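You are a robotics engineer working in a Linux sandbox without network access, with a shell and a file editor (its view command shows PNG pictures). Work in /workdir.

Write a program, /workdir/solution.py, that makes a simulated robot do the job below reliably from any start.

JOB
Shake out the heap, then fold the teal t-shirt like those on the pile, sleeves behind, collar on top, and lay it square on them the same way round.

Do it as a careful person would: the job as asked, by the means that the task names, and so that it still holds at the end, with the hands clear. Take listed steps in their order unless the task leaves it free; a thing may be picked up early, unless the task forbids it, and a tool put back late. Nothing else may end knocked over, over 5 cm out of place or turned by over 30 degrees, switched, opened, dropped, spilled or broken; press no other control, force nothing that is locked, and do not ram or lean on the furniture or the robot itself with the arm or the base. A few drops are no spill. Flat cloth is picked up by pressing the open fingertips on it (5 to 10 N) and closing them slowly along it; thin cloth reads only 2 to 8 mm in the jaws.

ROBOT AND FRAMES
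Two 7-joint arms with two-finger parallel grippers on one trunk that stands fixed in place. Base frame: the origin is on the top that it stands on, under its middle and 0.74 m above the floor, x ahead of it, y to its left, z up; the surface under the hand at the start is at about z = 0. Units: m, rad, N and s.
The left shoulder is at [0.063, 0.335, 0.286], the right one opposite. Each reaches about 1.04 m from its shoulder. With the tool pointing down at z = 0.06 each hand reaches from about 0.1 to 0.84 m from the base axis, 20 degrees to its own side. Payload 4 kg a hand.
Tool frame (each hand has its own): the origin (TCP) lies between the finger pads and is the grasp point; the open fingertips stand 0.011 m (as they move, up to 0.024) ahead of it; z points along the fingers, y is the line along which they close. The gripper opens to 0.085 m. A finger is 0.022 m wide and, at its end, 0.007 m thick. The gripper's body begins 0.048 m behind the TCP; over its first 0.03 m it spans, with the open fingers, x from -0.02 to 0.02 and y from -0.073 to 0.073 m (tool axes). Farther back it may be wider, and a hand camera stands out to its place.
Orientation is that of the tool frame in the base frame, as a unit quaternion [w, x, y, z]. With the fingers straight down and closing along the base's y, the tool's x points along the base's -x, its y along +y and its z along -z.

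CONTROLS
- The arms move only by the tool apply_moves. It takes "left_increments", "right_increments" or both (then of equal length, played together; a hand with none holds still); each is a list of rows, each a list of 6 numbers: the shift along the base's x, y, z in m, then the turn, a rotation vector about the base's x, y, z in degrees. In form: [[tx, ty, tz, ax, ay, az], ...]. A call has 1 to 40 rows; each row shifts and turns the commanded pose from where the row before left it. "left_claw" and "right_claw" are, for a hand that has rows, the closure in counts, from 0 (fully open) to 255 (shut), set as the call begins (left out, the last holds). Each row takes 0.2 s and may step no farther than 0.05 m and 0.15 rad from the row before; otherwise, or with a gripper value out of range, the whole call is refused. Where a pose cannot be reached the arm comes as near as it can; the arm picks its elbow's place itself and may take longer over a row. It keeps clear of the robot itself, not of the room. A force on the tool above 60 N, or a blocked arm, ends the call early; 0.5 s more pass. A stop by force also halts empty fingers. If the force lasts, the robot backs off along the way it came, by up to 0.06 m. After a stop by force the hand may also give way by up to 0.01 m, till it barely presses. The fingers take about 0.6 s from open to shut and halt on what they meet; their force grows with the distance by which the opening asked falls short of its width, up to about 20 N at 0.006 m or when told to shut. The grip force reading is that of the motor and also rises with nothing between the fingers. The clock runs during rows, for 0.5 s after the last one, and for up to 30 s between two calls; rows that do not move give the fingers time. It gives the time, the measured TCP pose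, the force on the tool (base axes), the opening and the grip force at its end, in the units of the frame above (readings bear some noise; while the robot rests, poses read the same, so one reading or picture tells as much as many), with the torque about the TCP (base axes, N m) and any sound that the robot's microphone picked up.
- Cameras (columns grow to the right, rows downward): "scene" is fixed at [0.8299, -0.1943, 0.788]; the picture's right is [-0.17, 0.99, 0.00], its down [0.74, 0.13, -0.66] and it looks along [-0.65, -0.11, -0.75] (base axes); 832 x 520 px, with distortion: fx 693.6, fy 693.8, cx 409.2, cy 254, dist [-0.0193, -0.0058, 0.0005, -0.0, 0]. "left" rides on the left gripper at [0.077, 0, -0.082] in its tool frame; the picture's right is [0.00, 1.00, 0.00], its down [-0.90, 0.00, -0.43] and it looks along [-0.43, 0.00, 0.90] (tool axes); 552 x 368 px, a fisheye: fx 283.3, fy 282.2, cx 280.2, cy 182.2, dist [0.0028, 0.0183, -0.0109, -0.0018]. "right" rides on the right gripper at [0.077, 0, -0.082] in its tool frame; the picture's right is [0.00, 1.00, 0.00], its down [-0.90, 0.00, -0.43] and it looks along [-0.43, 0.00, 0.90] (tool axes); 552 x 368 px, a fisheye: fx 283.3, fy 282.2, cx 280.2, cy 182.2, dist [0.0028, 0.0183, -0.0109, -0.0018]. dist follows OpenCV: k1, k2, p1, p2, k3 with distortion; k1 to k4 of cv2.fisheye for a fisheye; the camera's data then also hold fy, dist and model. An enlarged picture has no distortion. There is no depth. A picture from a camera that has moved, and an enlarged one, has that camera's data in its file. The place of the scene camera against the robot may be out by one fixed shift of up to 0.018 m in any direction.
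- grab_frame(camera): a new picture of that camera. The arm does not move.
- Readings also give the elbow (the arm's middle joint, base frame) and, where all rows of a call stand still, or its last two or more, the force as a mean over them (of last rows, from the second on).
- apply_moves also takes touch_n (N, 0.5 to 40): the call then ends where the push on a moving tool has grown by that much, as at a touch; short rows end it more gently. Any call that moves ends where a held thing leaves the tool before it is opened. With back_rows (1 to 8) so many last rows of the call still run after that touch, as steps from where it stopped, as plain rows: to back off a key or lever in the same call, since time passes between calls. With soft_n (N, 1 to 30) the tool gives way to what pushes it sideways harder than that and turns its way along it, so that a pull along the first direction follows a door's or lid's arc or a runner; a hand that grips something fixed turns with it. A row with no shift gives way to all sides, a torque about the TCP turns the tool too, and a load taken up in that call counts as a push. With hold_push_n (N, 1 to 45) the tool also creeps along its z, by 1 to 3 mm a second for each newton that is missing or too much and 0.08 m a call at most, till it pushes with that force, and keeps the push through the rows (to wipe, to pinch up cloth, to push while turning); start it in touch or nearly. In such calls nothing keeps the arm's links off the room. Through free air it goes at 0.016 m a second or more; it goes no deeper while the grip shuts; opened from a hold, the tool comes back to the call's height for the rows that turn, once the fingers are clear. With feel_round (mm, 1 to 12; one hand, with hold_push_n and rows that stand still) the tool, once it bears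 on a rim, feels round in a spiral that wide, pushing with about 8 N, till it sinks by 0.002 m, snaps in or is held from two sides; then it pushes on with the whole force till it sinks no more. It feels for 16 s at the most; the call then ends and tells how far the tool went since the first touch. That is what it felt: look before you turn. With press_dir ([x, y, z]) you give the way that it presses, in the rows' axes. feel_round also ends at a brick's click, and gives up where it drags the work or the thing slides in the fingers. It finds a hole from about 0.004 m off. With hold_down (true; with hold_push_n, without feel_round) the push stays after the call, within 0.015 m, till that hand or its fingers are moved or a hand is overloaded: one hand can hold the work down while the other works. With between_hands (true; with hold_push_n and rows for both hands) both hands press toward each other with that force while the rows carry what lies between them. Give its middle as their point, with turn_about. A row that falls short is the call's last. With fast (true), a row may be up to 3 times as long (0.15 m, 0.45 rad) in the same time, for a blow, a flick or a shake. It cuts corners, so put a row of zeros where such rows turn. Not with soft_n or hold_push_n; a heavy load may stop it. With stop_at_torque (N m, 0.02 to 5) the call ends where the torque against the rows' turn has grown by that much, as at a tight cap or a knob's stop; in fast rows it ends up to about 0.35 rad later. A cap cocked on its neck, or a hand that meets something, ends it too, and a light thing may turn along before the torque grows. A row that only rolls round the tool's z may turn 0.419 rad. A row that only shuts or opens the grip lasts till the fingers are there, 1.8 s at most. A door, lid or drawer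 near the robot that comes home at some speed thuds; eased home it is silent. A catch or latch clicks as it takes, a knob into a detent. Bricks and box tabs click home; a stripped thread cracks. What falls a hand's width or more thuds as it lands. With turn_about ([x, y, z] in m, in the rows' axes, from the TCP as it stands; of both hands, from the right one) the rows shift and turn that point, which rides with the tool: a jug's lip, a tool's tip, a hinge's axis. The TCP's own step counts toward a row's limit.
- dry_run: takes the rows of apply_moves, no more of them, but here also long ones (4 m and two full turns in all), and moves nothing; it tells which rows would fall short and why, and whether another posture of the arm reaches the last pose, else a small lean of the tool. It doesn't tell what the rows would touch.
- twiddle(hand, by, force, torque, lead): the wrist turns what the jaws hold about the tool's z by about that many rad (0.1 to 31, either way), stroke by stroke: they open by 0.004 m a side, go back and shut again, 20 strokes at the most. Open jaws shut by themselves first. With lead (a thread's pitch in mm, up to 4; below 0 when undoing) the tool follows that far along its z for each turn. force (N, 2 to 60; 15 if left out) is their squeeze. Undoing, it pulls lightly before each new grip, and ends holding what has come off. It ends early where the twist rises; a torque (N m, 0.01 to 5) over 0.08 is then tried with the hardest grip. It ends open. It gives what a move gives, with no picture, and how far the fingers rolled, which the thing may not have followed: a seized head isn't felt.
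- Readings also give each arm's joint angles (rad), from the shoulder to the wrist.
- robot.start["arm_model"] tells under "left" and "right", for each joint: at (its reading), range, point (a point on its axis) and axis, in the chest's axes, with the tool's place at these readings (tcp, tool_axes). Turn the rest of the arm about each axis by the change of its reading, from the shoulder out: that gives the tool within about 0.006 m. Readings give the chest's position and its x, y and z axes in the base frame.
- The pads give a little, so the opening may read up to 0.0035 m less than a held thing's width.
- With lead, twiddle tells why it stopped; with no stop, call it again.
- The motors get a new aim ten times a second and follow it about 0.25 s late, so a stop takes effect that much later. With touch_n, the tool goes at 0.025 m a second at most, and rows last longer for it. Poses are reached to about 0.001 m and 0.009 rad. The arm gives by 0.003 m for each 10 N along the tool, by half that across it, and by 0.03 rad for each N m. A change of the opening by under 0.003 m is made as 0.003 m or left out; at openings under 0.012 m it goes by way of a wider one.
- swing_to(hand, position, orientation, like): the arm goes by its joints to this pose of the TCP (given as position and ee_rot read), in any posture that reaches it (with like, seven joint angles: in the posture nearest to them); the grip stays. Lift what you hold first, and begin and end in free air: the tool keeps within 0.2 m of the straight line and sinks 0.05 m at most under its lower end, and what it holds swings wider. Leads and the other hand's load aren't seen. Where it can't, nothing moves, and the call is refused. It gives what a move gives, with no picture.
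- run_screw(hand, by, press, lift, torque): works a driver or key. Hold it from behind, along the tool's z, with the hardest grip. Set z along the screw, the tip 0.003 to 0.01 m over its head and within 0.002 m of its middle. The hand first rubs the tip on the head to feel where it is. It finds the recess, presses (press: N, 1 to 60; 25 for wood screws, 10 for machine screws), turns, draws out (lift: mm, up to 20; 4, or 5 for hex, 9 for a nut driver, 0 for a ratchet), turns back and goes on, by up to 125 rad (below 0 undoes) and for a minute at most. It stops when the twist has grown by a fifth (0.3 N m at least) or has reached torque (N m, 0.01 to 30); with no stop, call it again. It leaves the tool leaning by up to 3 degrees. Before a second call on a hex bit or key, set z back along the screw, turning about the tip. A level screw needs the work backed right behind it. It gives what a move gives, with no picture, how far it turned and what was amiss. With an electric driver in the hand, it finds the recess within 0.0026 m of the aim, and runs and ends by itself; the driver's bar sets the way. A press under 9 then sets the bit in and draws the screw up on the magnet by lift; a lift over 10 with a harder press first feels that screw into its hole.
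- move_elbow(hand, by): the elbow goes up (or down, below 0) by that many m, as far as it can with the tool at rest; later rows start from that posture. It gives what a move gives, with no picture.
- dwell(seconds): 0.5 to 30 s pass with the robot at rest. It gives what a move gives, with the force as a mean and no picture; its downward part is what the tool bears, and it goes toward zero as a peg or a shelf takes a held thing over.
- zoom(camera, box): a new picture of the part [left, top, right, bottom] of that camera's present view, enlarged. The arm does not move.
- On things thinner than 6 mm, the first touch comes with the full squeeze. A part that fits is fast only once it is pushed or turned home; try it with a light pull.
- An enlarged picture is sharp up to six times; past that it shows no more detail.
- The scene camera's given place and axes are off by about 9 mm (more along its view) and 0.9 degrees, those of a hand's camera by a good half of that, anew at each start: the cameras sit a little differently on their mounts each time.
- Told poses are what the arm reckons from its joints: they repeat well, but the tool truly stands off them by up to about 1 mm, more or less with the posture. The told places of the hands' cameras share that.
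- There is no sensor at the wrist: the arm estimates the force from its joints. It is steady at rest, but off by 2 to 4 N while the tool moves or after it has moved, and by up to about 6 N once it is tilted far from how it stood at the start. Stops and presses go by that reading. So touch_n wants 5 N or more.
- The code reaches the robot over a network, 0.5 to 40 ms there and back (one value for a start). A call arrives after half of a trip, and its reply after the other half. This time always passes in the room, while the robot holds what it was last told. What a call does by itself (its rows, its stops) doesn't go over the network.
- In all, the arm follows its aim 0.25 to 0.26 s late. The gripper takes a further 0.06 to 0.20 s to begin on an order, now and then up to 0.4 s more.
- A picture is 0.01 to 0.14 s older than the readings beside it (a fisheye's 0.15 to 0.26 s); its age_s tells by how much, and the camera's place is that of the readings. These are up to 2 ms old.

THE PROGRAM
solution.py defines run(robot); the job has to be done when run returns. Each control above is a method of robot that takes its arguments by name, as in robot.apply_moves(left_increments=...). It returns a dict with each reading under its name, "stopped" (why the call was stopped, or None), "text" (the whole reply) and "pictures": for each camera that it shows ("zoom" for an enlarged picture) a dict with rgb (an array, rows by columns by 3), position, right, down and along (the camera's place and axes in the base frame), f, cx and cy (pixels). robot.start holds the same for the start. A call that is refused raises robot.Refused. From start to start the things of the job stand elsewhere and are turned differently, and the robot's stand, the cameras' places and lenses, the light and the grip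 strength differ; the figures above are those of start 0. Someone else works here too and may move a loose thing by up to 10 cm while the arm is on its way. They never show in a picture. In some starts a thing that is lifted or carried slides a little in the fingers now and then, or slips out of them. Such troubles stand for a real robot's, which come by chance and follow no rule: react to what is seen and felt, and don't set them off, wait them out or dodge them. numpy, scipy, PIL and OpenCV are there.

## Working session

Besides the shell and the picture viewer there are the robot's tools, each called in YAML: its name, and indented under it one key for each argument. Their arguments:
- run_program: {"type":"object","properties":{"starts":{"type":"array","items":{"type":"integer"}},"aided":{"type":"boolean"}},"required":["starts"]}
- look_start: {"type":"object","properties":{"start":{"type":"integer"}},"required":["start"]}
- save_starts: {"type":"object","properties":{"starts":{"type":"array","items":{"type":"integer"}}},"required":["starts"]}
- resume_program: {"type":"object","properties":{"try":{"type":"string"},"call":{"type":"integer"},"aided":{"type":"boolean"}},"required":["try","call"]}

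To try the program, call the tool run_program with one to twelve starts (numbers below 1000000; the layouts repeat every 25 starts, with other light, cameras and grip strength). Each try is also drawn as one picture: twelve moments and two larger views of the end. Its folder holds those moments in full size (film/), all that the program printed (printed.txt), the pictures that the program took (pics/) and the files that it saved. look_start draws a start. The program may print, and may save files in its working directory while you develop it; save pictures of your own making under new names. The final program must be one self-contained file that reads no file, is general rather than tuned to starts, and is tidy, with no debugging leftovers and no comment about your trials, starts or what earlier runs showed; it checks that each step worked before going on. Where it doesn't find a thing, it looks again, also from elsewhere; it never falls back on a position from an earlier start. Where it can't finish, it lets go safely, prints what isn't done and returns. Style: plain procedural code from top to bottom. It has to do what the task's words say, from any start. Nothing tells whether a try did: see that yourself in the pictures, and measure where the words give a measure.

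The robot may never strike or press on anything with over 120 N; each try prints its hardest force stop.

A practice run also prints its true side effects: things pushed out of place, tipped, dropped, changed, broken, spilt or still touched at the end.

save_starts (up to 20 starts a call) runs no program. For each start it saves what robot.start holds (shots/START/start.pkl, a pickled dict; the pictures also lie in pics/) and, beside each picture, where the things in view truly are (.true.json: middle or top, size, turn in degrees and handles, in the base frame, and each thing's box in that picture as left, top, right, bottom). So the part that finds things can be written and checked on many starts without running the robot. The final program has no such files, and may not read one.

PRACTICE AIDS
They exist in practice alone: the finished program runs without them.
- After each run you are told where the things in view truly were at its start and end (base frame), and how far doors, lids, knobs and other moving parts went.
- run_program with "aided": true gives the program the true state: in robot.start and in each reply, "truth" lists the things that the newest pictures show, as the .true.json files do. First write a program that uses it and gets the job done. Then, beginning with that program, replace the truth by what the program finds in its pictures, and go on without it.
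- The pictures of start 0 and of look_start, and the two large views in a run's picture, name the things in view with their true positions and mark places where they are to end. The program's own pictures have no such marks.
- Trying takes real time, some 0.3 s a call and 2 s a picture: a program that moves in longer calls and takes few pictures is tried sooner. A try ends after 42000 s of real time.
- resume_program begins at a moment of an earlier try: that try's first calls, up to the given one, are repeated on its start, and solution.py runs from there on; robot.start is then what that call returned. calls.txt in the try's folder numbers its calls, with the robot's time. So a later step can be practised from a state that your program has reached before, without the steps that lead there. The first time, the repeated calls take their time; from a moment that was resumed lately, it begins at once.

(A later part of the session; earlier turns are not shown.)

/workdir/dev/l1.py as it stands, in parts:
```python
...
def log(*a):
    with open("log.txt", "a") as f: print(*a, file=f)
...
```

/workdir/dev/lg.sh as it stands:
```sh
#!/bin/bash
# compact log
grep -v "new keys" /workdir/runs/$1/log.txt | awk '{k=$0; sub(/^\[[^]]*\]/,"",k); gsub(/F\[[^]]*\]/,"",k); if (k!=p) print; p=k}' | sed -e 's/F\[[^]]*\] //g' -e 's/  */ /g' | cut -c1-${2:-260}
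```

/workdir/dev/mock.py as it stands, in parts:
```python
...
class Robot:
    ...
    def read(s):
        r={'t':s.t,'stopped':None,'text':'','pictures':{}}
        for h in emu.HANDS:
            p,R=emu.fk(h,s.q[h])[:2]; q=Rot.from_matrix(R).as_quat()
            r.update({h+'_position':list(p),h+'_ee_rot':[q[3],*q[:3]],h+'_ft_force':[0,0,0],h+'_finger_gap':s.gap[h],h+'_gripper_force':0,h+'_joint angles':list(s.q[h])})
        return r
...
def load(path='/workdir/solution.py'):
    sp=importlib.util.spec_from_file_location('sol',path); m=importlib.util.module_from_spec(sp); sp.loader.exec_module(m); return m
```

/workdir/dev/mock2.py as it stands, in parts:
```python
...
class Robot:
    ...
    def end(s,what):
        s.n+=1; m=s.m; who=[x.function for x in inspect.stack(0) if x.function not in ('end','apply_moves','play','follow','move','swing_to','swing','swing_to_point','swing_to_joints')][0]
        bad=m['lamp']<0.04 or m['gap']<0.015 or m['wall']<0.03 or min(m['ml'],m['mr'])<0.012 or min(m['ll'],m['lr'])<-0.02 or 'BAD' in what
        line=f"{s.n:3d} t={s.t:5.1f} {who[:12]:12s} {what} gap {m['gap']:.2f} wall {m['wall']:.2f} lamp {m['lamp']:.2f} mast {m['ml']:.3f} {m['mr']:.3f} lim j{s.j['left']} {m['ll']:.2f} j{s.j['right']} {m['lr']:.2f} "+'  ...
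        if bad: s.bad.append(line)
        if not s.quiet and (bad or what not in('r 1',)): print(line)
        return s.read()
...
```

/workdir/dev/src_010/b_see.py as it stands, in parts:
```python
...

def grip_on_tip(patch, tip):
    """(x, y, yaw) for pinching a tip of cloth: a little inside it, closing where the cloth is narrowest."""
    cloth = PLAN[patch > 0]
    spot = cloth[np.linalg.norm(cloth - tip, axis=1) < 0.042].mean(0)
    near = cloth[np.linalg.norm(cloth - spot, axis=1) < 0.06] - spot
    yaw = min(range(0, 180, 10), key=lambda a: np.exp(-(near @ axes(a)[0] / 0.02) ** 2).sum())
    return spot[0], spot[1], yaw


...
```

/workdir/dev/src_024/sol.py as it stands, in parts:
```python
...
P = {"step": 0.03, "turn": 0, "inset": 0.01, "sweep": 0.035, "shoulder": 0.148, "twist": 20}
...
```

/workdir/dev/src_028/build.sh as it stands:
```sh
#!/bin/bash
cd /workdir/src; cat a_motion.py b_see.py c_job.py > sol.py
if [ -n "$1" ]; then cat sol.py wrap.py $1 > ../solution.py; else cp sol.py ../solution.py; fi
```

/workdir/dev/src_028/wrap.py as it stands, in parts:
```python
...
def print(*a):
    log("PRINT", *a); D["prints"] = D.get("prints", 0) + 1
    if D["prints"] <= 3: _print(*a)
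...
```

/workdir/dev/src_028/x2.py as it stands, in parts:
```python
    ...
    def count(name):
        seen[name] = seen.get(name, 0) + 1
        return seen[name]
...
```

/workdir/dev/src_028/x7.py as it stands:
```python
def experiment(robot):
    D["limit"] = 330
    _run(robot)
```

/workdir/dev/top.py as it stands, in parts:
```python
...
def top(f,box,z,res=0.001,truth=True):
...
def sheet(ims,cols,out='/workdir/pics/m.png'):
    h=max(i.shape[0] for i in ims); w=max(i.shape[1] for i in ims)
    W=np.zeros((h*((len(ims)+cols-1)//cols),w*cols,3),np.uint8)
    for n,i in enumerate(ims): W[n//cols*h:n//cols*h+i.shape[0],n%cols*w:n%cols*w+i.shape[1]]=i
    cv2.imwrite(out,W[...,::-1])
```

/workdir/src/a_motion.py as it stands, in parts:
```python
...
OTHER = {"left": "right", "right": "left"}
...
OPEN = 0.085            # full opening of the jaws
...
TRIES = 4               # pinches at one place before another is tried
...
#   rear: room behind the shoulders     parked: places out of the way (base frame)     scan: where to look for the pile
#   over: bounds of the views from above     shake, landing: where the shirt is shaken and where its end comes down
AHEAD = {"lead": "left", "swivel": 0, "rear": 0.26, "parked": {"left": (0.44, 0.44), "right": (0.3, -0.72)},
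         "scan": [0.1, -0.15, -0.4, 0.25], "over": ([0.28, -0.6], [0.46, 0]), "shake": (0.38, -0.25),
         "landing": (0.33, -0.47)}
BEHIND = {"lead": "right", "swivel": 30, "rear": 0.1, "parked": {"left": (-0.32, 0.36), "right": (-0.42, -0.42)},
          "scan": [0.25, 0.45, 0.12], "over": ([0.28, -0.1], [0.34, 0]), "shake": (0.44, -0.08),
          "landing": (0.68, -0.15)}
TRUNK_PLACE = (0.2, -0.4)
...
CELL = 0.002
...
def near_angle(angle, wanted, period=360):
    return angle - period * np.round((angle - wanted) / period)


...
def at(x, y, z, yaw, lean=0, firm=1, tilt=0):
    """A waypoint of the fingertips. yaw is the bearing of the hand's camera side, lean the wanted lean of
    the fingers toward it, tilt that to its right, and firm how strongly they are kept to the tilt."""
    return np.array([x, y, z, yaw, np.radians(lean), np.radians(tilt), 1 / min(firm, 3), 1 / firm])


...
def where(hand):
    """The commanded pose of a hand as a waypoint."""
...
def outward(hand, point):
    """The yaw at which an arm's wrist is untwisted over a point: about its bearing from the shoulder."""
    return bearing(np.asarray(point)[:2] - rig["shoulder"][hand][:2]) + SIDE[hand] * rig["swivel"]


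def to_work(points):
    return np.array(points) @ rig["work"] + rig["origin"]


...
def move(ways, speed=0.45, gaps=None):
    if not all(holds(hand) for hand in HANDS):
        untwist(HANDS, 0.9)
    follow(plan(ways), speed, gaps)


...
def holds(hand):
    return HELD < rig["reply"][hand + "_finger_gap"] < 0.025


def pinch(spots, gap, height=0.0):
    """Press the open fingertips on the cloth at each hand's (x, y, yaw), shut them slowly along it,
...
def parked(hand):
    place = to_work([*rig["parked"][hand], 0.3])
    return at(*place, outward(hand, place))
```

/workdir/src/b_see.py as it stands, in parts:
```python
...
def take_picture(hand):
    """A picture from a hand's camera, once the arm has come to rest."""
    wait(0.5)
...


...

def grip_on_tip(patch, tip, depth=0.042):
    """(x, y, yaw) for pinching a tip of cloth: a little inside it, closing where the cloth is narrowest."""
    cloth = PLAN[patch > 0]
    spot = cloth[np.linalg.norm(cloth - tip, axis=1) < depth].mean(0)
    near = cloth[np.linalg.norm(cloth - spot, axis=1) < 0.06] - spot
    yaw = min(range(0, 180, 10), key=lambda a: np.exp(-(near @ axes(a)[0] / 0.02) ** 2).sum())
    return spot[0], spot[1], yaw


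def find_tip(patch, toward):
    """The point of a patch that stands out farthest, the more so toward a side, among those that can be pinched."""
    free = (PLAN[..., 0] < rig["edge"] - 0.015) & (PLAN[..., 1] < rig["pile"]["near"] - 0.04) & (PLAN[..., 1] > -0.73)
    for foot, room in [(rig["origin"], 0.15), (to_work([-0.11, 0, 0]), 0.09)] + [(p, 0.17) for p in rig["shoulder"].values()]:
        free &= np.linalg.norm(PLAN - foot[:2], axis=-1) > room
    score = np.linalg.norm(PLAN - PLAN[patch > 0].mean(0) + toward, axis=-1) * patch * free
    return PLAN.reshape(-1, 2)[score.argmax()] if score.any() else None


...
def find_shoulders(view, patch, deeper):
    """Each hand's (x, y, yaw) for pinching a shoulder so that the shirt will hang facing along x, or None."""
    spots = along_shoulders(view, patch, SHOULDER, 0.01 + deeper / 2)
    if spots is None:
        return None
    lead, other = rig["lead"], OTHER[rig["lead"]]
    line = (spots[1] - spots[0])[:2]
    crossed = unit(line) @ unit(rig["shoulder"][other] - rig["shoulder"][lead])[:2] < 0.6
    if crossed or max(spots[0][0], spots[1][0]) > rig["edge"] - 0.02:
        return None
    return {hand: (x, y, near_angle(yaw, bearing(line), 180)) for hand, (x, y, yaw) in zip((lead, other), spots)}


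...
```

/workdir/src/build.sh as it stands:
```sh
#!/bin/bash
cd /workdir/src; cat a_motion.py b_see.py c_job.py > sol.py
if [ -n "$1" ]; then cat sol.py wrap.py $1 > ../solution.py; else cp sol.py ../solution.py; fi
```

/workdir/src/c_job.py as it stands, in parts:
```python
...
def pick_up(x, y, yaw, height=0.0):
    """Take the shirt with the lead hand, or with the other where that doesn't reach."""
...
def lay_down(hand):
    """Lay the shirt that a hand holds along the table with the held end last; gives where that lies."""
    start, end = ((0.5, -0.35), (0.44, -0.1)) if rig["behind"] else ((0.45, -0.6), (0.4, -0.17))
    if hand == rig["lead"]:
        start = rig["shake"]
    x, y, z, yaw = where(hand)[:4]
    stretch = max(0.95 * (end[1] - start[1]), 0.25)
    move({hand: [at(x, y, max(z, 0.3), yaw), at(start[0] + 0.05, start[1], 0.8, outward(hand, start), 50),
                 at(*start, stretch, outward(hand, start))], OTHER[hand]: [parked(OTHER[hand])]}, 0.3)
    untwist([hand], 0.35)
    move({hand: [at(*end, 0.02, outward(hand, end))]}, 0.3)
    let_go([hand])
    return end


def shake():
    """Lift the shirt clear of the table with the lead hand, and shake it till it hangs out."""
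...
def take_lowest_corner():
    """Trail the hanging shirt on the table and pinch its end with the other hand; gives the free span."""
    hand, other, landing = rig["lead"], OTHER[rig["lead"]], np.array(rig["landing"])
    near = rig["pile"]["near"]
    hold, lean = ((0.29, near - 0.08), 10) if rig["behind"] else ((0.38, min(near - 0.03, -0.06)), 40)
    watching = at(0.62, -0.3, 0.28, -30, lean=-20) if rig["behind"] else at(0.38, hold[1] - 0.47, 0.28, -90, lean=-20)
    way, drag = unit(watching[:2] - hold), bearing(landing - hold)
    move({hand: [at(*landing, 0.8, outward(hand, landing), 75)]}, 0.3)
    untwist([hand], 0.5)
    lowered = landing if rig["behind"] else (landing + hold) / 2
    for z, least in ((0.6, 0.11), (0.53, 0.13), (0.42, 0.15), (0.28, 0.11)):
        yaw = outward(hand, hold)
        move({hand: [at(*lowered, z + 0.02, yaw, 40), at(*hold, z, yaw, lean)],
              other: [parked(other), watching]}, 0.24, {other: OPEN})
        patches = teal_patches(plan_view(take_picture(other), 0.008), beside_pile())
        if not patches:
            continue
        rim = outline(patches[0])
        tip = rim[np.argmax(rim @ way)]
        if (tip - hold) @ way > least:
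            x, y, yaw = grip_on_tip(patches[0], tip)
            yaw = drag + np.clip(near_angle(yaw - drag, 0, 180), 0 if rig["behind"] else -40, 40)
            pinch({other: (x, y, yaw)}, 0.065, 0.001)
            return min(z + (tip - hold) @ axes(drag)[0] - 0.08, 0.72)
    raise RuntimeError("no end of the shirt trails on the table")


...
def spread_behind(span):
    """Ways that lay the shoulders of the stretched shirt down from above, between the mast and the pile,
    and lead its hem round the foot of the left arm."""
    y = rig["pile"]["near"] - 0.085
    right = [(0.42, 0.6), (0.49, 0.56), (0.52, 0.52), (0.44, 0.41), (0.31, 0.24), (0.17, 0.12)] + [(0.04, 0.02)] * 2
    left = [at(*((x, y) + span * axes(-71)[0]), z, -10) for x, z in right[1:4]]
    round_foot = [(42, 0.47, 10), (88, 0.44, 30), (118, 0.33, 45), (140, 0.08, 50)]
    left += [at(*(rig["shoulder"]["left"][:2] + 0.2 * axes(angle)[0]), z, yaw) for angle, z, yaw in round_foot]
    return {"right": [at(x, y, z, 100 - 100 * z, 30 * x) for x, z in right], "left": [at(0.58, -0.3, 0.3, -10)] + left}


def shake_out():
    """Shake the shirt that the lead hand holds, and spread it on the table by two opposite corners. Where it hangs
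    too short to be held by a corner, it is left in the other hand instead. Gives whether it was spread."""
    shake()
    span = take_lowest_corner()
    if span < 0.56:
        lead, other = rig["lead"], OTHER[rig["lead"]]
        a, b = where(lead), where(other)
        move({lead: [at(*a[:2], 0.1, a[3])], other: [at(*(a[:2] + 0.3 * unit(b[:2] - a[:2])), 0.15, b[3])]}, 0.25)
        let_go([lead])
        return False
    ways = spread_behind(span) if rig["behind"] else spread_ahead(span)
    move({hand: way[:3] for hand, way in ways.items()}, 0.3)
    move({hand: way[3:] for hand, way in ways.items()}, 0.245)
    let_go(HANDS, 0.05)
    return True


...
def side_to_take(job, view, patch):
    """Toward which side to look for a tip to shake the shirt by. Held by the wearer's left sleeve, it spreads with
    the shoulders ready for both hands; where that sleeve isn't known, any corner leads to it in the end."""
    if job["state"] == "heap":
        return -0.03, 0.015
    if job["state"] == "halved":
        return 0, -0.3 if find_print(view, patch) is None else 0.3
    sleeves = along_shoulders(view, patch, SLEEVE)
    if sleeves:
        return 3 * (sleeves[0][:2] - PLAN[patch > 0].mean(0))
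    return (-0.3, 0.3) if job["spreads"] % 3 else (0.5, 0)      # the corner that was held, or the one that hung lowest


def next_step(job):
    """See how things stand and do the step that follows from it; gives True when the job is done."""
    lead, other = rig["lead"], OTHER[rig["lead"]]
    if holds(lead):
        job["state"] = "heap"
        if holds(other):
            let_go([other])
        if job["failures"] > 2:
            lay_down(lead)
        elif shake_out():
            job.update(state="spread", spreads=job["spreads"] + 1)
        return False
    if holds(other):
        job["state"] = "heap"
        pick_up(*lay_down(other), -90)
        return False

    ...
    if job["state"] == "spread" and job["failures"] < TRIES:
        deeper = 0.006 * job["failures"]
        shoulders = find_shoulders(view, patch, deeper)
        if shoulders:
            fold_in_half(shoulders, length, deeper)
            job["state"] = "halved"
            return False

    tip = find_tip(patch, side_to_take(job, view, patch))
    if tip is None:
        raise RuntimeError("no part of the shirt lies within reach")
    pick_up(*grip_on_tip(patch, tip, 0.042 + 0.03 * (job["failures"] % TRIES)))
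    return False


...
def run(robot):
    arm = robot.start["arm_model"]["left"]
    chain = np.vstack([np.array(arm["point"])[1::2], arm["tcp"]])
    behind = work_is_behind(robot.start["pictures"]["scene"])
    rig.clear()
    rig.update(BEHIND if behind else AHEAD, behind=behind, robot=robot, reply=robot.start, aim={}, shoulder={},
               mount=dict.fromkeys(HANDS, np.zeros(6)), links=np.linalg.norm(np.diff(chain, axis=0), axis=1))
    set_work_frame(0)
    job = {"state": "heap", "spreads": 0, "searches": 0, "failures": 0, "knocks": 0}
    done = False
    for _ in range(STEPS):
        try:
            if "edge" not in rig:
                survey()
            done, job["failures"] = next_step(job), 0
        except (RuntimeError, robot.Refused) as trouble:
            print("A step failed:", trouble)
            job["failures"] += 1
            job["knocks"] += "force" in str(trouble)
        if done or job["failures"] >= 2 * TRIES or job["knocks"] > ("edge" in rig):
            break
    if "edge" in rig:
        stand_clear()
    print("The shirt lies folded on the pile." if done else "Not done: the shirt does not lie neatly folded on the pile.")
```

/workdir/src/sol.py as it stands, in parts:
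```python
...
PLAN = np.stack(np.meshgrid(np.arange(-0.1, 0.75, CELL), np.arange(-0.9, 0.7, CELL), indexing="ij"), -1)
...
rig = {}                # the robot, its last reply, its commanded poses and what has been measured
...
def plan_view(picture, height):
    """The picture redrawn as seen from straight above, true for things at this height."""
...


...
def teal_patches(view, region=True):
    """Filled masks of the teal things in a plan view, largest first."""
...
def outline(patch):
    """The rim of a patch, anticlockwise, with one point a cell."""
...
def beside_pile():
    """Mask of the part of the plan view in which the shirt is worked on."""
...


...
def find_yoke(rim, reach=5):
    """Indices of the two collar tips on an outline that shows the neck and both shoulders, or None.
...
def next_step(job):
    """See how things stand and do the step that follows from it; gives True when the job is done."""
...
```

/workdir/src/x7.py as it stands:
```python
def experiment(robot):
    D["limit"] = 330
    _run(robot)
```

View /workdir/pics/m.png

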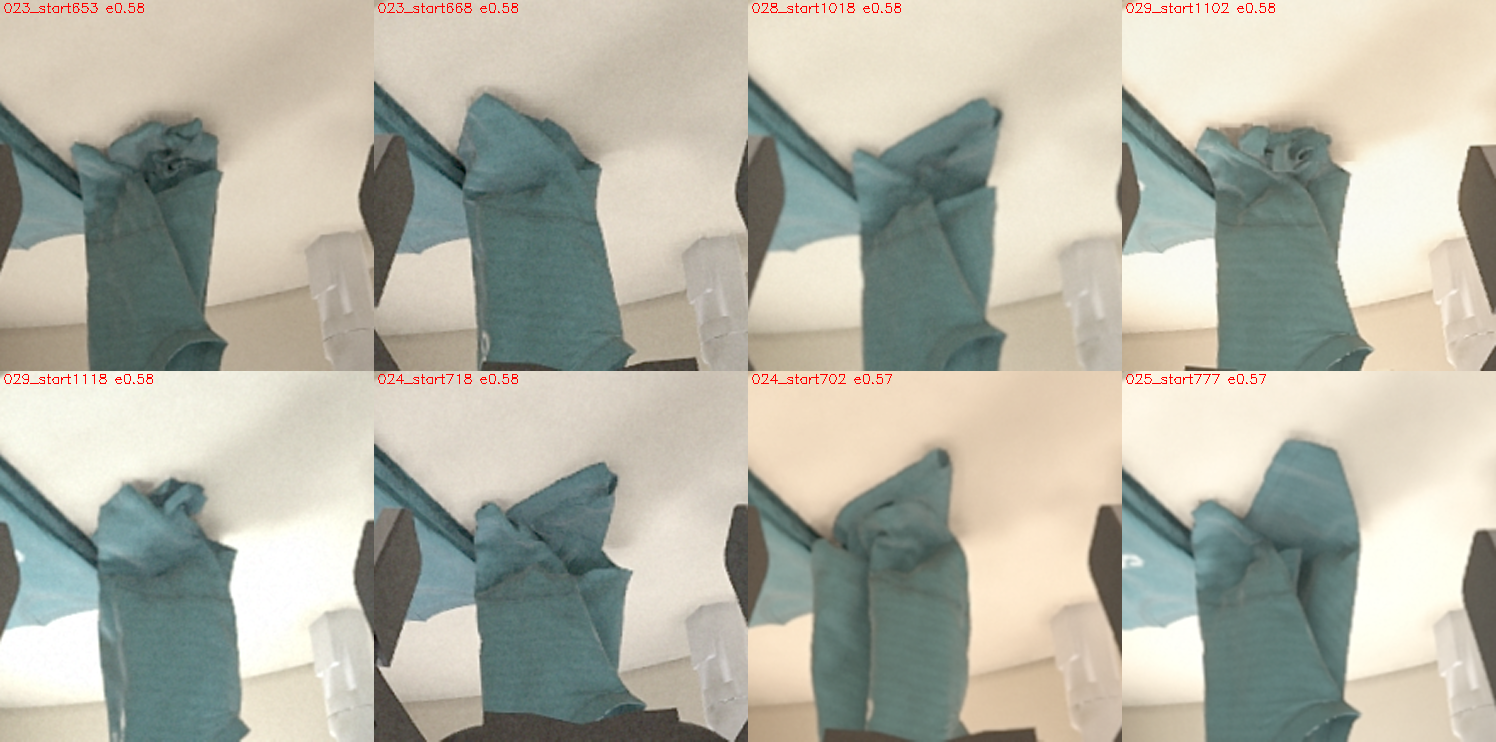

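```bash
cd /workdir/dev; python - <<'E'
from top import *
ims=[top('/workdir/runs/029_start1102/p016_right_next_step.pkl',(0.1,0.62,-0.35,0.5),0.03,0.001), top('/workdir/runs/029_start1102/p015_right_next_step.pkl',(-0.02,0.62,-0.7,0.1),0.004,0.0012)]
ims.append(cv2.resize(cv2.imread('/workdir/runs/029_start1102/film/08_302s.png')[...,::-1],(832,520)))
import glob
ims.append(top(sorted(glob.glob('/workdir/runs/029_start1106/p*next_step.pkl'))[1],(0.1,0.62,-0.35,0.5),0.03,0.001))
sheet(ims,2)
E
grep find_shoulders ../runs/029_start1102/log.txt ../runs/029_start1106/log.txt | cut -c1-200;  ./lg.sh 029_start1102 300| grep -E "c15[4-9]|c16[0-4]" | cut -c1-230
```

```text
../runs/029_start1102/log.txt:  -> find_shoulders None
../runs/029_start1102/log.txt:  -> find_shoulders None
../runs/029_start1102/log.txt:  -> find_shoulders {'right': [0.0996, -0.112, -2.8448], 'left': [0.4474, -0.3131, -55.1278]}
../runs/029_start1106/log.txt:  -> find_shoulders {'right': [0.1336, -0.104, 2.3761], 'left': [0.4838, -0.3055, -56.747]}
../runs/029_start1106/log.txt:  -> find_shoulders None
../runs/029_start1106/log.txt:  -> find_shoulders {'right': [0.1165, -0.0847, -44.3224], 'left': [0.461, -0.2975, -58.5393]}
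[6480s t=304.6 c154] pinch<fold_in_half | l [ 0.447 -0.315 0.074] g2.0/31 q[ 0. -0.8 -2. 2.1 -0.9 0.9 0.2] | r [ 0.105 -0.112 0.075] g2.9/32 q[ 0.3 -0.7 -2. 2.4 -0.8 0.9 0.6]
[6622s t=310.0 c155] fold_in_half<next_step | l [ 0.255 -0.139 0.674] g2.0/30 q[-0.3 -0.6 -1.7 0.5 -0.2 1.6 0.5] | r [0.209 0.271 0.676] g2.9/31 q[ 1. -0.8 -1. 0.4 -0.8 1.8 -2.2]
[6667s t=312.0 c156] dwell wait<fold_in_half | l [ 0.256 -0.139 0.674] g2.0/31 q[-0.3 -0.6 -1.7 0.4 -0.2 1.7 0.5] | r [0.209 0.271 0.676] g2.9/30 q[ 1. -0.8 -1. 0.4 -0.8 1.8 -2.2]
[6763s t=315.4 c157] fold_in_half<next_step | l [ 0.575 -0.14 0.354] g2.0/31 q[ 0.2 -0.5 -2. 1.4 -0.7 1.2 0.2] | r [0.56 0.275 0.38 ] g2.9/31 q[ 0.3 -1.1 -1.3 0.4 -1.1 1.4 -2.1]
[6870s t=318.5 c158] fold_in_half<next_step | l [ 0.242 -0.131 0.036] g2.0/31 q[-0.6 -1.1 -2.1 1.4 -1. 1.2 0.2] | r [0.234 0.279 0.068] g2.9/30 q[ 0.9 -1.5 -1.4 1.2 -1.2 1.6 -2.8]
[6909s t=319.6 c159] set_jaws<fold_in_half | l [ 0.242 -0.131 0.036] g35.3/0 q[-0.6 -1.1 -2.1 1.4 -1. 1.2 0.2] | r [0.234 0.279 0.067] g34.7/0 q[ 0.9 -1.5 -1.4 1.2 -1.2 1.6 -2.8]
[6944s t=320.8 c160] fold_in_half<next_step | l [ 0.21 -0.13 0.044] g35.3/0 q[-0.6 -1.1 -2.1 1.4 -0.9 1.1 0.2] | r [0.199 0.279 0.075] g34.7/0 q[ 1. -1.5 -1.4 1.2 -1.2 1.6 -2.8]
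[6958s t=321.5 c161] set_jaws<let_go | l [ 0.21 -0.13 0.044] g35.3/0 q[-0.6 -1.1 -2.1 1.4 -0.9 1.1 0.2] | r [0.199 0.279 0.075] g34.7/0 q[ 1. -1.5 -1.4 1.2 -1.2 1.6 -2.8]
[6963s t=322.6 c162] let_go<fold_in_half | l [ 0.212 -0.128 0.174] g35.3/0 q[-0.5 -1. -1.9 1.1 -0.7 1.5 -0. ] | r [0.204 0.274 0.175] g34.7/0 q[ 0.8 -1.2 -1.5 1.2 -1.2 1.7 -2.6]
[6965s t=325.5 c163] swing_to swing<swing_to_point | l [ 0.212 -0.128 0.174] g35.3/0 q[-0.5 -1. -1.9 1.1 -0.7 1.5 -0. ] | r [0.204 0.274 0.174] g34.7/0 q[ 0.7 -0.8 -2.3 1.3 -0.5 1.3 -3. ]
[6968s t=329.2 c164] look_down<next_step | l [ 0.683 -0.436 0.324] g84.8/0 q[ 1. -0.5 -1.8 1.6 -0.4 1.5 -0.1] | r [ 0.335 -0.1 0.483] g85.1/0 q[-0. -0.2 -2.5 1.2 -0.1 1.6 -0.1]
```

View /workdir/pics/m.png

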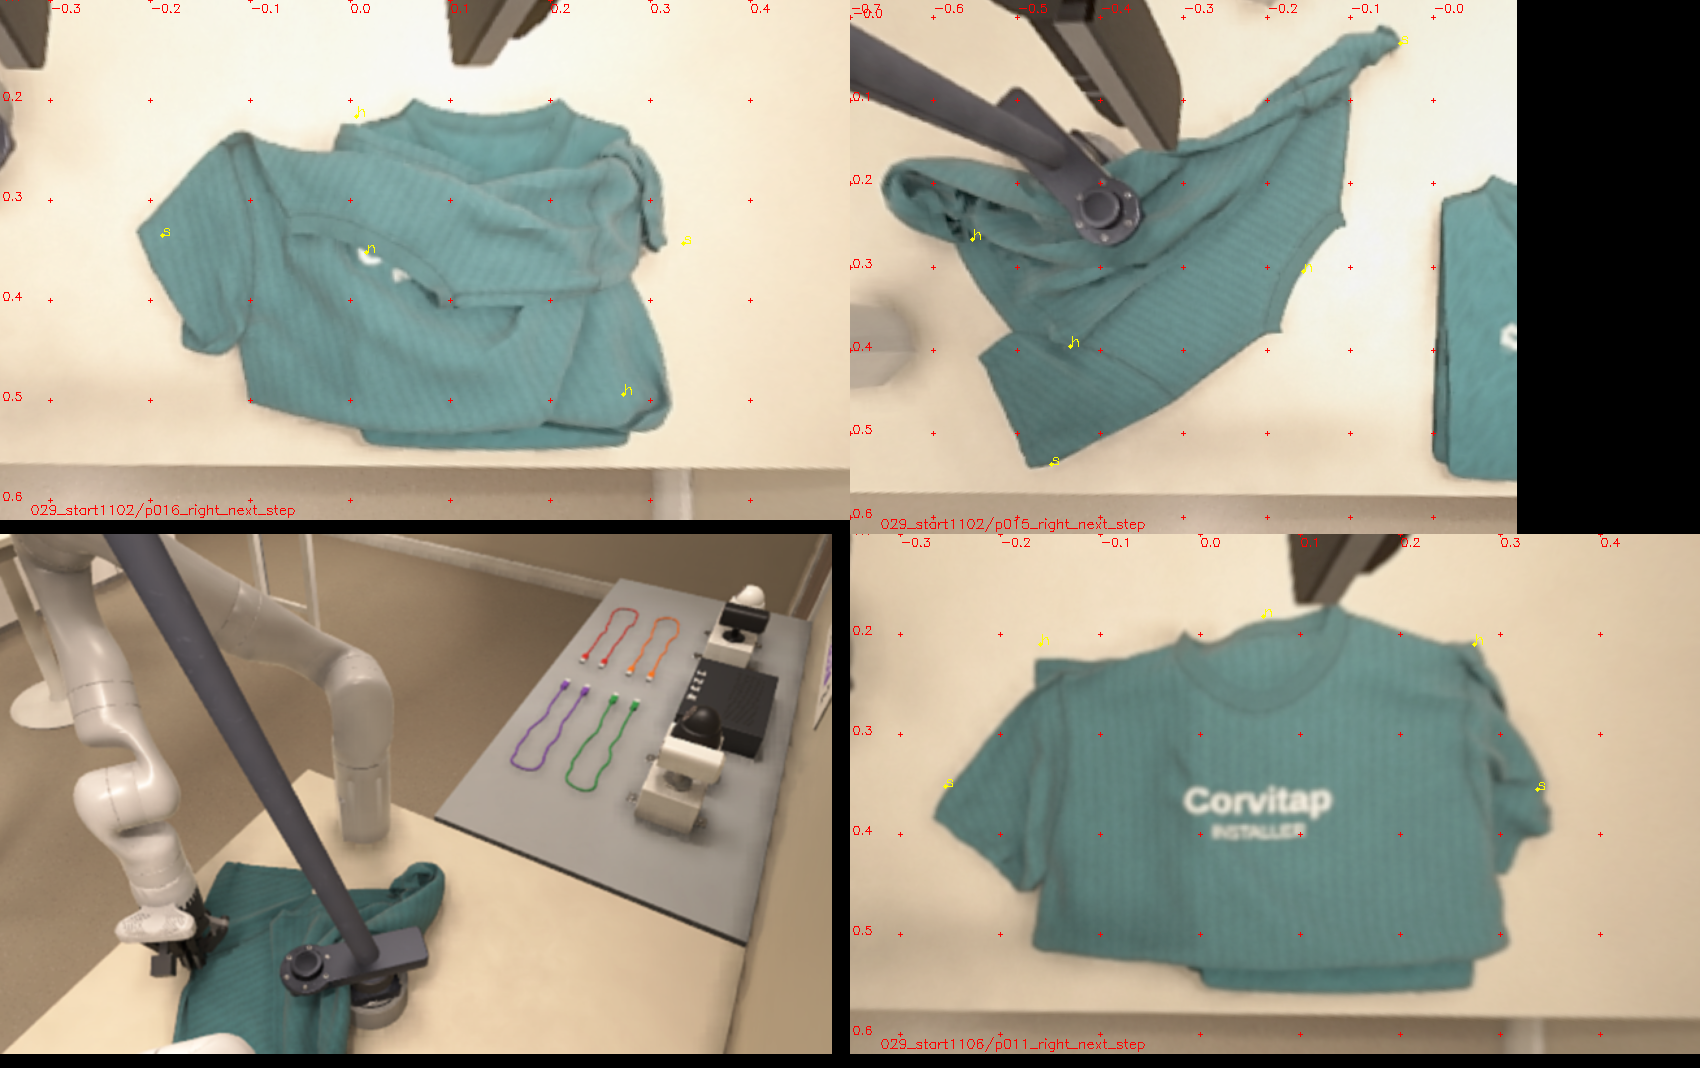

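```bash
cd /workdir/dev; cat > area.py <<'E'
import sys,glob,re; sys.path.insert(0,'/workdir/dev')
from top import *
from mock import load
m=load('/workdir/src/sol.py'); out={}
for d in sorted(sum([glob.glob('/workdir/runs/'+a+'*') for a in sys.argv[1:]],[])):
    L=open(d+'/log.txt').read().split('\n'); last=None
    for l in L:
        if re.match(r'\s+p\d+_',l): last=l.split()[0]
        if '-> find_shoulders' in l and last:
            p,T=pickle.load(open(f'{d}/{last}.pkl','rb')); m.rig.update(p['rig'])
            v=m.plan_view(p,0.004); P=m.teal_patches(v,m.beside_pile())
            if not P: continue
            y=m.find_yoke(m.outline(P[0])) is not None
            out.setdefault(('NB'[int(m.rig['behind'])],y),[]).append('%s%.3f/%.2f'%('' if y else d[-4:]+last[1:4]+':',P[0].sum()*4e-6,m.PLAN[P[0]>0][:,0].max())); last=None
for k,v in out.items(): print(k,' '.join(v))
E
python area.py 023 024 025 026 027 028 029; cat m9.py m10.py
```

```text
('B', True) 0.170/0.57 0.150/0.53 0.164/0.57 0.167/0.57 0.150/0.50 0.148/0.55 0.139/0.47 0.153/0.58 0.157/0.59 0.158/0.59 0.167/0.57 0.161/0.54 0.167/0.57 0.159/0.57 0.169/0.57 0.169/0.60 0.161/0.57 0.166/0.58 0.156/0.56 0.164/0.59 0.152/0.53 0.169/0.58 0.153/0.52 0.175/0.57 0.164/0.59 0.166/0.58 0.161/0.56 0.160/0.56 0.176/0.57 0.167/0.57 0.160/0.58 0.127/0.54 0.132/0.54 0.086/0.34 0.161/0.57 0.163/0.59 0.136/0.55
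('B', False) t653016:0.073/0.39 t668013:0.066/0.34 t702010:0.075/0.41 t743012:0.076/0.35 1018012:0.066/0.38 1102011:0.176/0.57 1103015:0.121/0.37 1103017:0.119/0.42 1103019:0.123/0.46 1118010:0.065/0.31 1118013:0.061/0.32 1118016:0.058/0.34 1118017:0.059/0.34 1118018:0.058/0.34 1118019:0.059/0.34
('N', True) 0.179/0.53 0.177/0.53 0.178/0.53 0.184/0.54 0.174/0.54 0.170/0.54 0.171/0.54 0.170/0.53 0.180/0.52 0.180/0.53 0.170/0.52 0.164/0.54 0.173/0.53 0.188/0.53 0.177/0.53 0.178/0.54 0.169/0.53 0.176/0.53 0.171/0.54 0.169/0.53 0.163/0.54 0.182/0.53 0.175/0.53 0.170/0.53 0.177/0.54 0.163/0.53 0.174/0.53 0.171/0.54 0.160/0.53 0.175/0.53 0.191/0.52 0.175/0.53 0.185/0.54 0.173/0.53 0.178/0.53 0.189/0.43 0.176/0.54 0.168/0.53 0.167/0.53 0.199/0.53 0.180/0.54 0.170/0.53 0.172/0.52 0.202/0.53 0.176/0.54 0.180/0.56 0.167/0.54 0.168/0.54
('N', False) t764021:0.180/0.57 1100015:0.215/0.55 1100017:0.200/0.55 1100019:0.207/0.53 1101019:0.164/0.44 1101027:0.157/0.42 1108013:0.158/0.44 1108019:0.029/0.37 1110019:0.229/0.55
from mock2 import *
m=load('/workdir/src/sol.py'); start,py,yaw=int(sys.argv[1]),float(sys.argv[2]),float(sys.argv[3]); r=scenario(m,start,py,yaw,True)
hang,ang=float(sys.argv[4]),float(sys.argv[5])
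try:
    m.survey(); m.pick_up(*r.W([0.04,-0.08] if r.turned else [0.15,-0.09]),130); lead=m.rig['lead']; other=m.OTHER[lead]
    m.teal_patches=lambda *a:[blob(m,m.where(lead)[:2]+m.axes(ang)[0]*(hang-m.where(lead)[2]-0.04))]
    print(m.shake_out()); m.pick_up(*m.lay_down(other),-90); m.shake(); m.lay_down(lead)
except RuntimeError as e: print('FAIL',e,[f'{f.name}:{f.lineno}' for f in traceback.extract_tb(e.__traceback__)][1:-2])
print(sys.argv[1:],'t',round(r.t)); print(*[b[:170] for b in r.bad],sep='\n')
from mock2 import *
import copy
m=load('/workdir/src/sol.py'); start,py=int(sys.argv[1]),float(sys.argv[2]); r=scenario(m,start,py,0,True); m.survey(); print(m.rig['shoulder'])
keep=copy.deepcopy((r.q,r.cmd,m.rig['aim'],m.rig['reply']))
for x,y in eval(sys.argv[3]):
    row=[]
    for yaw in (0,45,90,135):
        r.q,r.cmd,m.rig['aim'],m.rig['reply']=copy.deepcopy(keep); r.bad=[]
        try: m.pick_up(x,y,yaw); row.append('ok' if not r.bad else 'BAD '+r.bad[-1][24:100])
        except RuntimeError as e: row.append('FAIL')
    print(x,y,row,flush=True)
```

```bash
cd /workdir; cp -r src dev/src_029b; cd src; python - <<'E'
import re
def sub(f,a,b):
    s=open(f).read(); assert s.count(a)==1,(f,a,s.count(a)); open(f,'w').write(s.replace(a,b))
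sub('a_motion.py','''#   over: bounds of the views from above     shake, landing: where the shirt is shaken and where its end comes down
''','''#   over: bounds of the views from above     shake, landing: where the shirt is shaken and where its end comes down
#   laying: from where to where each hand lays the shirt down
''')
sub('a_motion.py','''"landing": (0.33, -0.47)}''','''"landing": (0.33, -0.47), "laying": {"left": [(0.33, -0.4), (0.38, -0.15)], "right": [(0.45, -0.6), (0.4, -0.17)]}}''')
sub('a_motion.py','''"landing": (0.68, -0.15)}''','''"landing": (0.68, -0.15), "laying": {"left": [(0.5, -0.37), (0.44, -0.1)], "right": [(0.45, -0.13), (0.18, -0.1)]}}''')
sub('c_job.py','''    start, end = ((0.5, -0.35), (0.44, -0.1)) if rig["behind"] else ((0.45, -0.6), (0.4, -0.17))
    if hand == rig["lead"]:
        start = rig["shake"]
    x, y, z, yaw = where(hand)[:4]
    stretch = max(0.95 * (end[1] - start[1]), 0.25)
    move({hand: [at(x, y, max(z, 0.3), yaw), at(start[0] + 0.05, start[1], 0.8, outward(hand, start), 50),
                 at(*start, stretch, outward(hand, start))], OTHER[hand]: [parked(OTHER[hand])]}, 0.3)
''','''    start, end = np.array(rig["laying"][hand])
    x, y, z, yaw = where(hand)[:4]
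    out, turned = start + [0.05, 0], outward(hand, start)
    move({hand: [at(x, y, max(z, 0.25), yaw), at(*out, max(z, 0.4), turned, 20), at(*out, 0.8, turned, 50),
                 at(*start, 0.95 * np.linalg.norm(end - start), turned)], OTHER[hand]: [parked(OTHER[hand])]}, 0.3)
''')
sub('c_job.py','''    lowered = landing if rig["behind"] else (landing + hold) / 2
    for z, least in ((0.6, 0.11), (0.53, 0.13), (0.42, 0.15), (0.28, 0.11)):
        yaw = outward(hand, hold)
        move({hand: [at(*lowered, z + 0.02, yaw, 40), at(*hold, z, yaw, lean)],
              other: [parked(other), watching]}, 0.24, {other: OPEN})
        patches = teal_patches(plan_view(take_picture(other), 0.008), beside_pile())
        if not patches:
            continue
        rim = outline(patches[0])
        tip = rim[np.argmax(rim @ way)]
        if (tip - hold) @ way > least:
            x, y, yaw = grip_on_tip(patches[0], tip)
            yaw = drag + np.clip(near_angle(yaw - drag, 0, 180), 0 if rig["behind"] else -40, 40)
            pinch({other: (x, y, yaw)}, 0.065, 0.001)
''','''    for z, least in ((0.6, 0.11), (0.53, 0.13), (0.42, 0.15), (0.28, 0.11)):
        yaw = outward(hand, hold)
        move({hand: [at(*(landing + hold) / 2, z + 0.02, yaw, 40), at(*hold, z, yaw, lean)],
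              other: [parked(other), watching]}, 0.24, {other: OPEN})
        patches = teal_patches(plan_view(take_picture(other), 0.008), beside_pile() & (PLAN[..., 0] < rig["edge"] - 0.01))
        if not patches:
            continue
        rim = np.vstack([outline(patch) for patch in patches])
        tip = rim[np.argmax(rim @ way)]
        if (tip - hold) @ way > least:
            x, y, yaw = grip_on_tip(sum(patches), tip)
            yaw = drag + np.clip(near_angle(yaw - drag, 0, 180), 0 if rig["behind"] else -40, 40)
            pinch({other: (x, y, yaw)}, 0.065 if z > 0.5 else 0.045, 0.001)     # a narrow pinch takes less of a bundle
''')
sub('c_job.py','''    shake()
    span = take_lowest_corner()
    if span < 0.56:
        lead, other = rig["lead"], OTHER[rig["lead"]]
''','''    lead, other = rig["lead"], OTHER[rig["lead"]]
    shake()
    span = take_lowest_corner()
    if span < 0.56 or not holds(lead):
''')
sub('c_job.py','''    return {"right": [at(x, y, z, 100 - 100 * z, 30 * x) for x, z in right], "left": [at(0.58, -0.3, 0.3, -10)] + left}
''','''    return {"right": [at(x, y if x > 0.1 else max(y, -0.06), z, 100 - 100 * z, 30 * x) for x, z in right],
            "left": [at(0.58, -0.3, 0.3, -10)] + left}
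''')
sub('c_job.py','''    return (-0.3, 0.3) if job["spreads"] % 3 else (0.5, 0)      # the corner that was held, or the one that hung lowest
''','''    like_a_rope = patch.sum() * CELL ** 2 < 0.1
    return (-0.3, 0.3) if like_a_rope and job["spreads"] % 3 else (0.5, 0)     # the corner held, or the one that hung lowest
''')
sub('c_job.py','''        if job["failures"] > 2:
''','''        if job["failures"] > 1:
''')
sub('c_job.py','''    tip = find_tip(patch, side_to_take(job, view, patch))
    if tip is None:
        raise RuntimeError("no part of the shirt lies within reach")
    pick_up(*grip_on_tip(patch, tip, 0.042 + 0.03 * (job["failures"] % TRIES)))
    return False
''','''    tip = find_tip(patch, side_to_take(job, view, patch), job["missed"])
    if tip is None:
        raise RuntimeError("no part of the shirt lies within reach")
    job["missed"].append(tip)
    pick_up(*grip_on_tip(patch, tip))
    job["missed"].clear()
    return False
''')
sub('c_job.py','''"searches": 0, "failures": 0, "knocks": 0}''','''"searches": 0, "missed": [], "failures": 0, "knocks": 0}''')
sub('b_see.py','''def grip_on_tip(patch, tip, depth=0.042):''','''def grip_on_tip(patch, tip):''')
sub('b_see.py','''axis=1) < depth].mean(0)''','''axis=1) < 0.042].mean(0)''')
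sub('b_see.py','''def find_tip(patch, toward):
    """The point of a patch that stands out farthest, the more so toward a side, among those that can be pinched."""
    free = (PLAN[..., 0] < rig["edge"] - 0.015) & (PLAN[..., 1] < rig["pile"]["near"] - 0.04) & (PLAN[..., 1] > -0.73)
    for foot, room in [(rig["origin"], 0.15), (to_work([-0.11, 0, 0]), 0.09)] + [(p, 0.17) for p in rig["shoulder"].values()]:
        free &= np.linalg.norm(PLAN - foot[:2], axis=-1) > room
''','''def find_tip(patch, toward, missed):
    """The point of a patch that stands out farthest, the more so toward a side, among those that a hand can get at
    and away from those where a pinch has just missed."""
    free = (PLAN[..., 0] < rig["edge"] - 0.015) & (PLAN[..., 1] < rig["pile"]["near"] - 0.04) & (PLAN[..., 1] > -0.73)
    ahead = (PLAN - rig["origin"][:2]) @ rig["work"][0, :2]
    free &= ahead < 0 if rig["behind"] else ahead > 0.1
    feet = [(rig["origin"], 0.15), (to_work([-0.11, 0, 0]), 0.09)] + [(p, 0.17) for p in rig["shoulder"].values()]
    for place, room in feet + [(tip, 0.015 * 2 ** i) for i, tip in enumerate(missed)]:
        free &= np.linalg.norm(PLAN - place[:2], axis=-1) > min(room, 0.17)
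''')
E
./build.sh; cd ../dev; python names.py; (python mock2.py 0 0.1 2 q; python mock2.py 2 0.155 0 q) 2>&1 | cut -c1-200 | tail -20; python m9.py 0 0.1 0 0.45 -100; python m9.py 2 0.13 0 0.45 -30;  python m9.py 3 0.13 0 0.5 -10
```

```text
unused: []
0 0.1 2.0 t 125

2 0.155 0.0 t 157
 46 t= 94.8 shake_out    r17 gap 0.17 wall 0.12 lamp 0.27 mast 0.118 0.044 lim j3 -0.30 j6 0.08 [0.74 -0.73 0.54] 11 [0.7 -0. -3.4 1.1 0.1 1.9 0.1] [0.51 -0.07 0.54] 26 [-0.5 -0.6 -2.2 0.5 -0.9 1.8 0.
 47 t= 99.5 shake_out    r21 gap 0.34 wall 0.12 lamp 0.46 mast 0.053 0.064 lim j3 -0.30 j4 0.08 [0.23 -0.55 0.1 ] 8 [0.4 0.9 -1.5 2.4 0.9 1.  0.5] [0.04 -0.06 0.04] 12 [0.5 -0.6 -2.5 2.4 -0.7 0.5 1.7]
False
['0', '0.1', '0', '0.45', '-100'] t 102

False
['2', '0.13', '0', '0.45', '-30'] t 156
 51 t=114.1 lay_down     r32 gap 0.19 wall 0.12 lamp 0.50 mast 0.118 0.183 lim j3 -0.16 j6 0.50 [0.5 -0.37 0.29] 10 [0.1 0. -2.6 2.  0.1 1. -0.6] [0.2 0.19 0.32] 0 [0.6 -
False
['3', '0.13', '0', '0.5', '-10'] t 155
 51 t=113.3 lay_down     r32 gap 0.17 wall 0.12 lamp 0.50 mast 0.130 0.183 lim j3 -0.03 j6 0.50 [0.5 -0.37 0.29] 10 [0.3 0. -2.5 2.  0.1 1. -0.6] [0.2 0.19 0.32] 0 [0.6 -
```

```bash
cd /workdir/src; ./build.sh x7.py; cp sol.py ../dev/sol_030.py
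```

```text
(no output)
```

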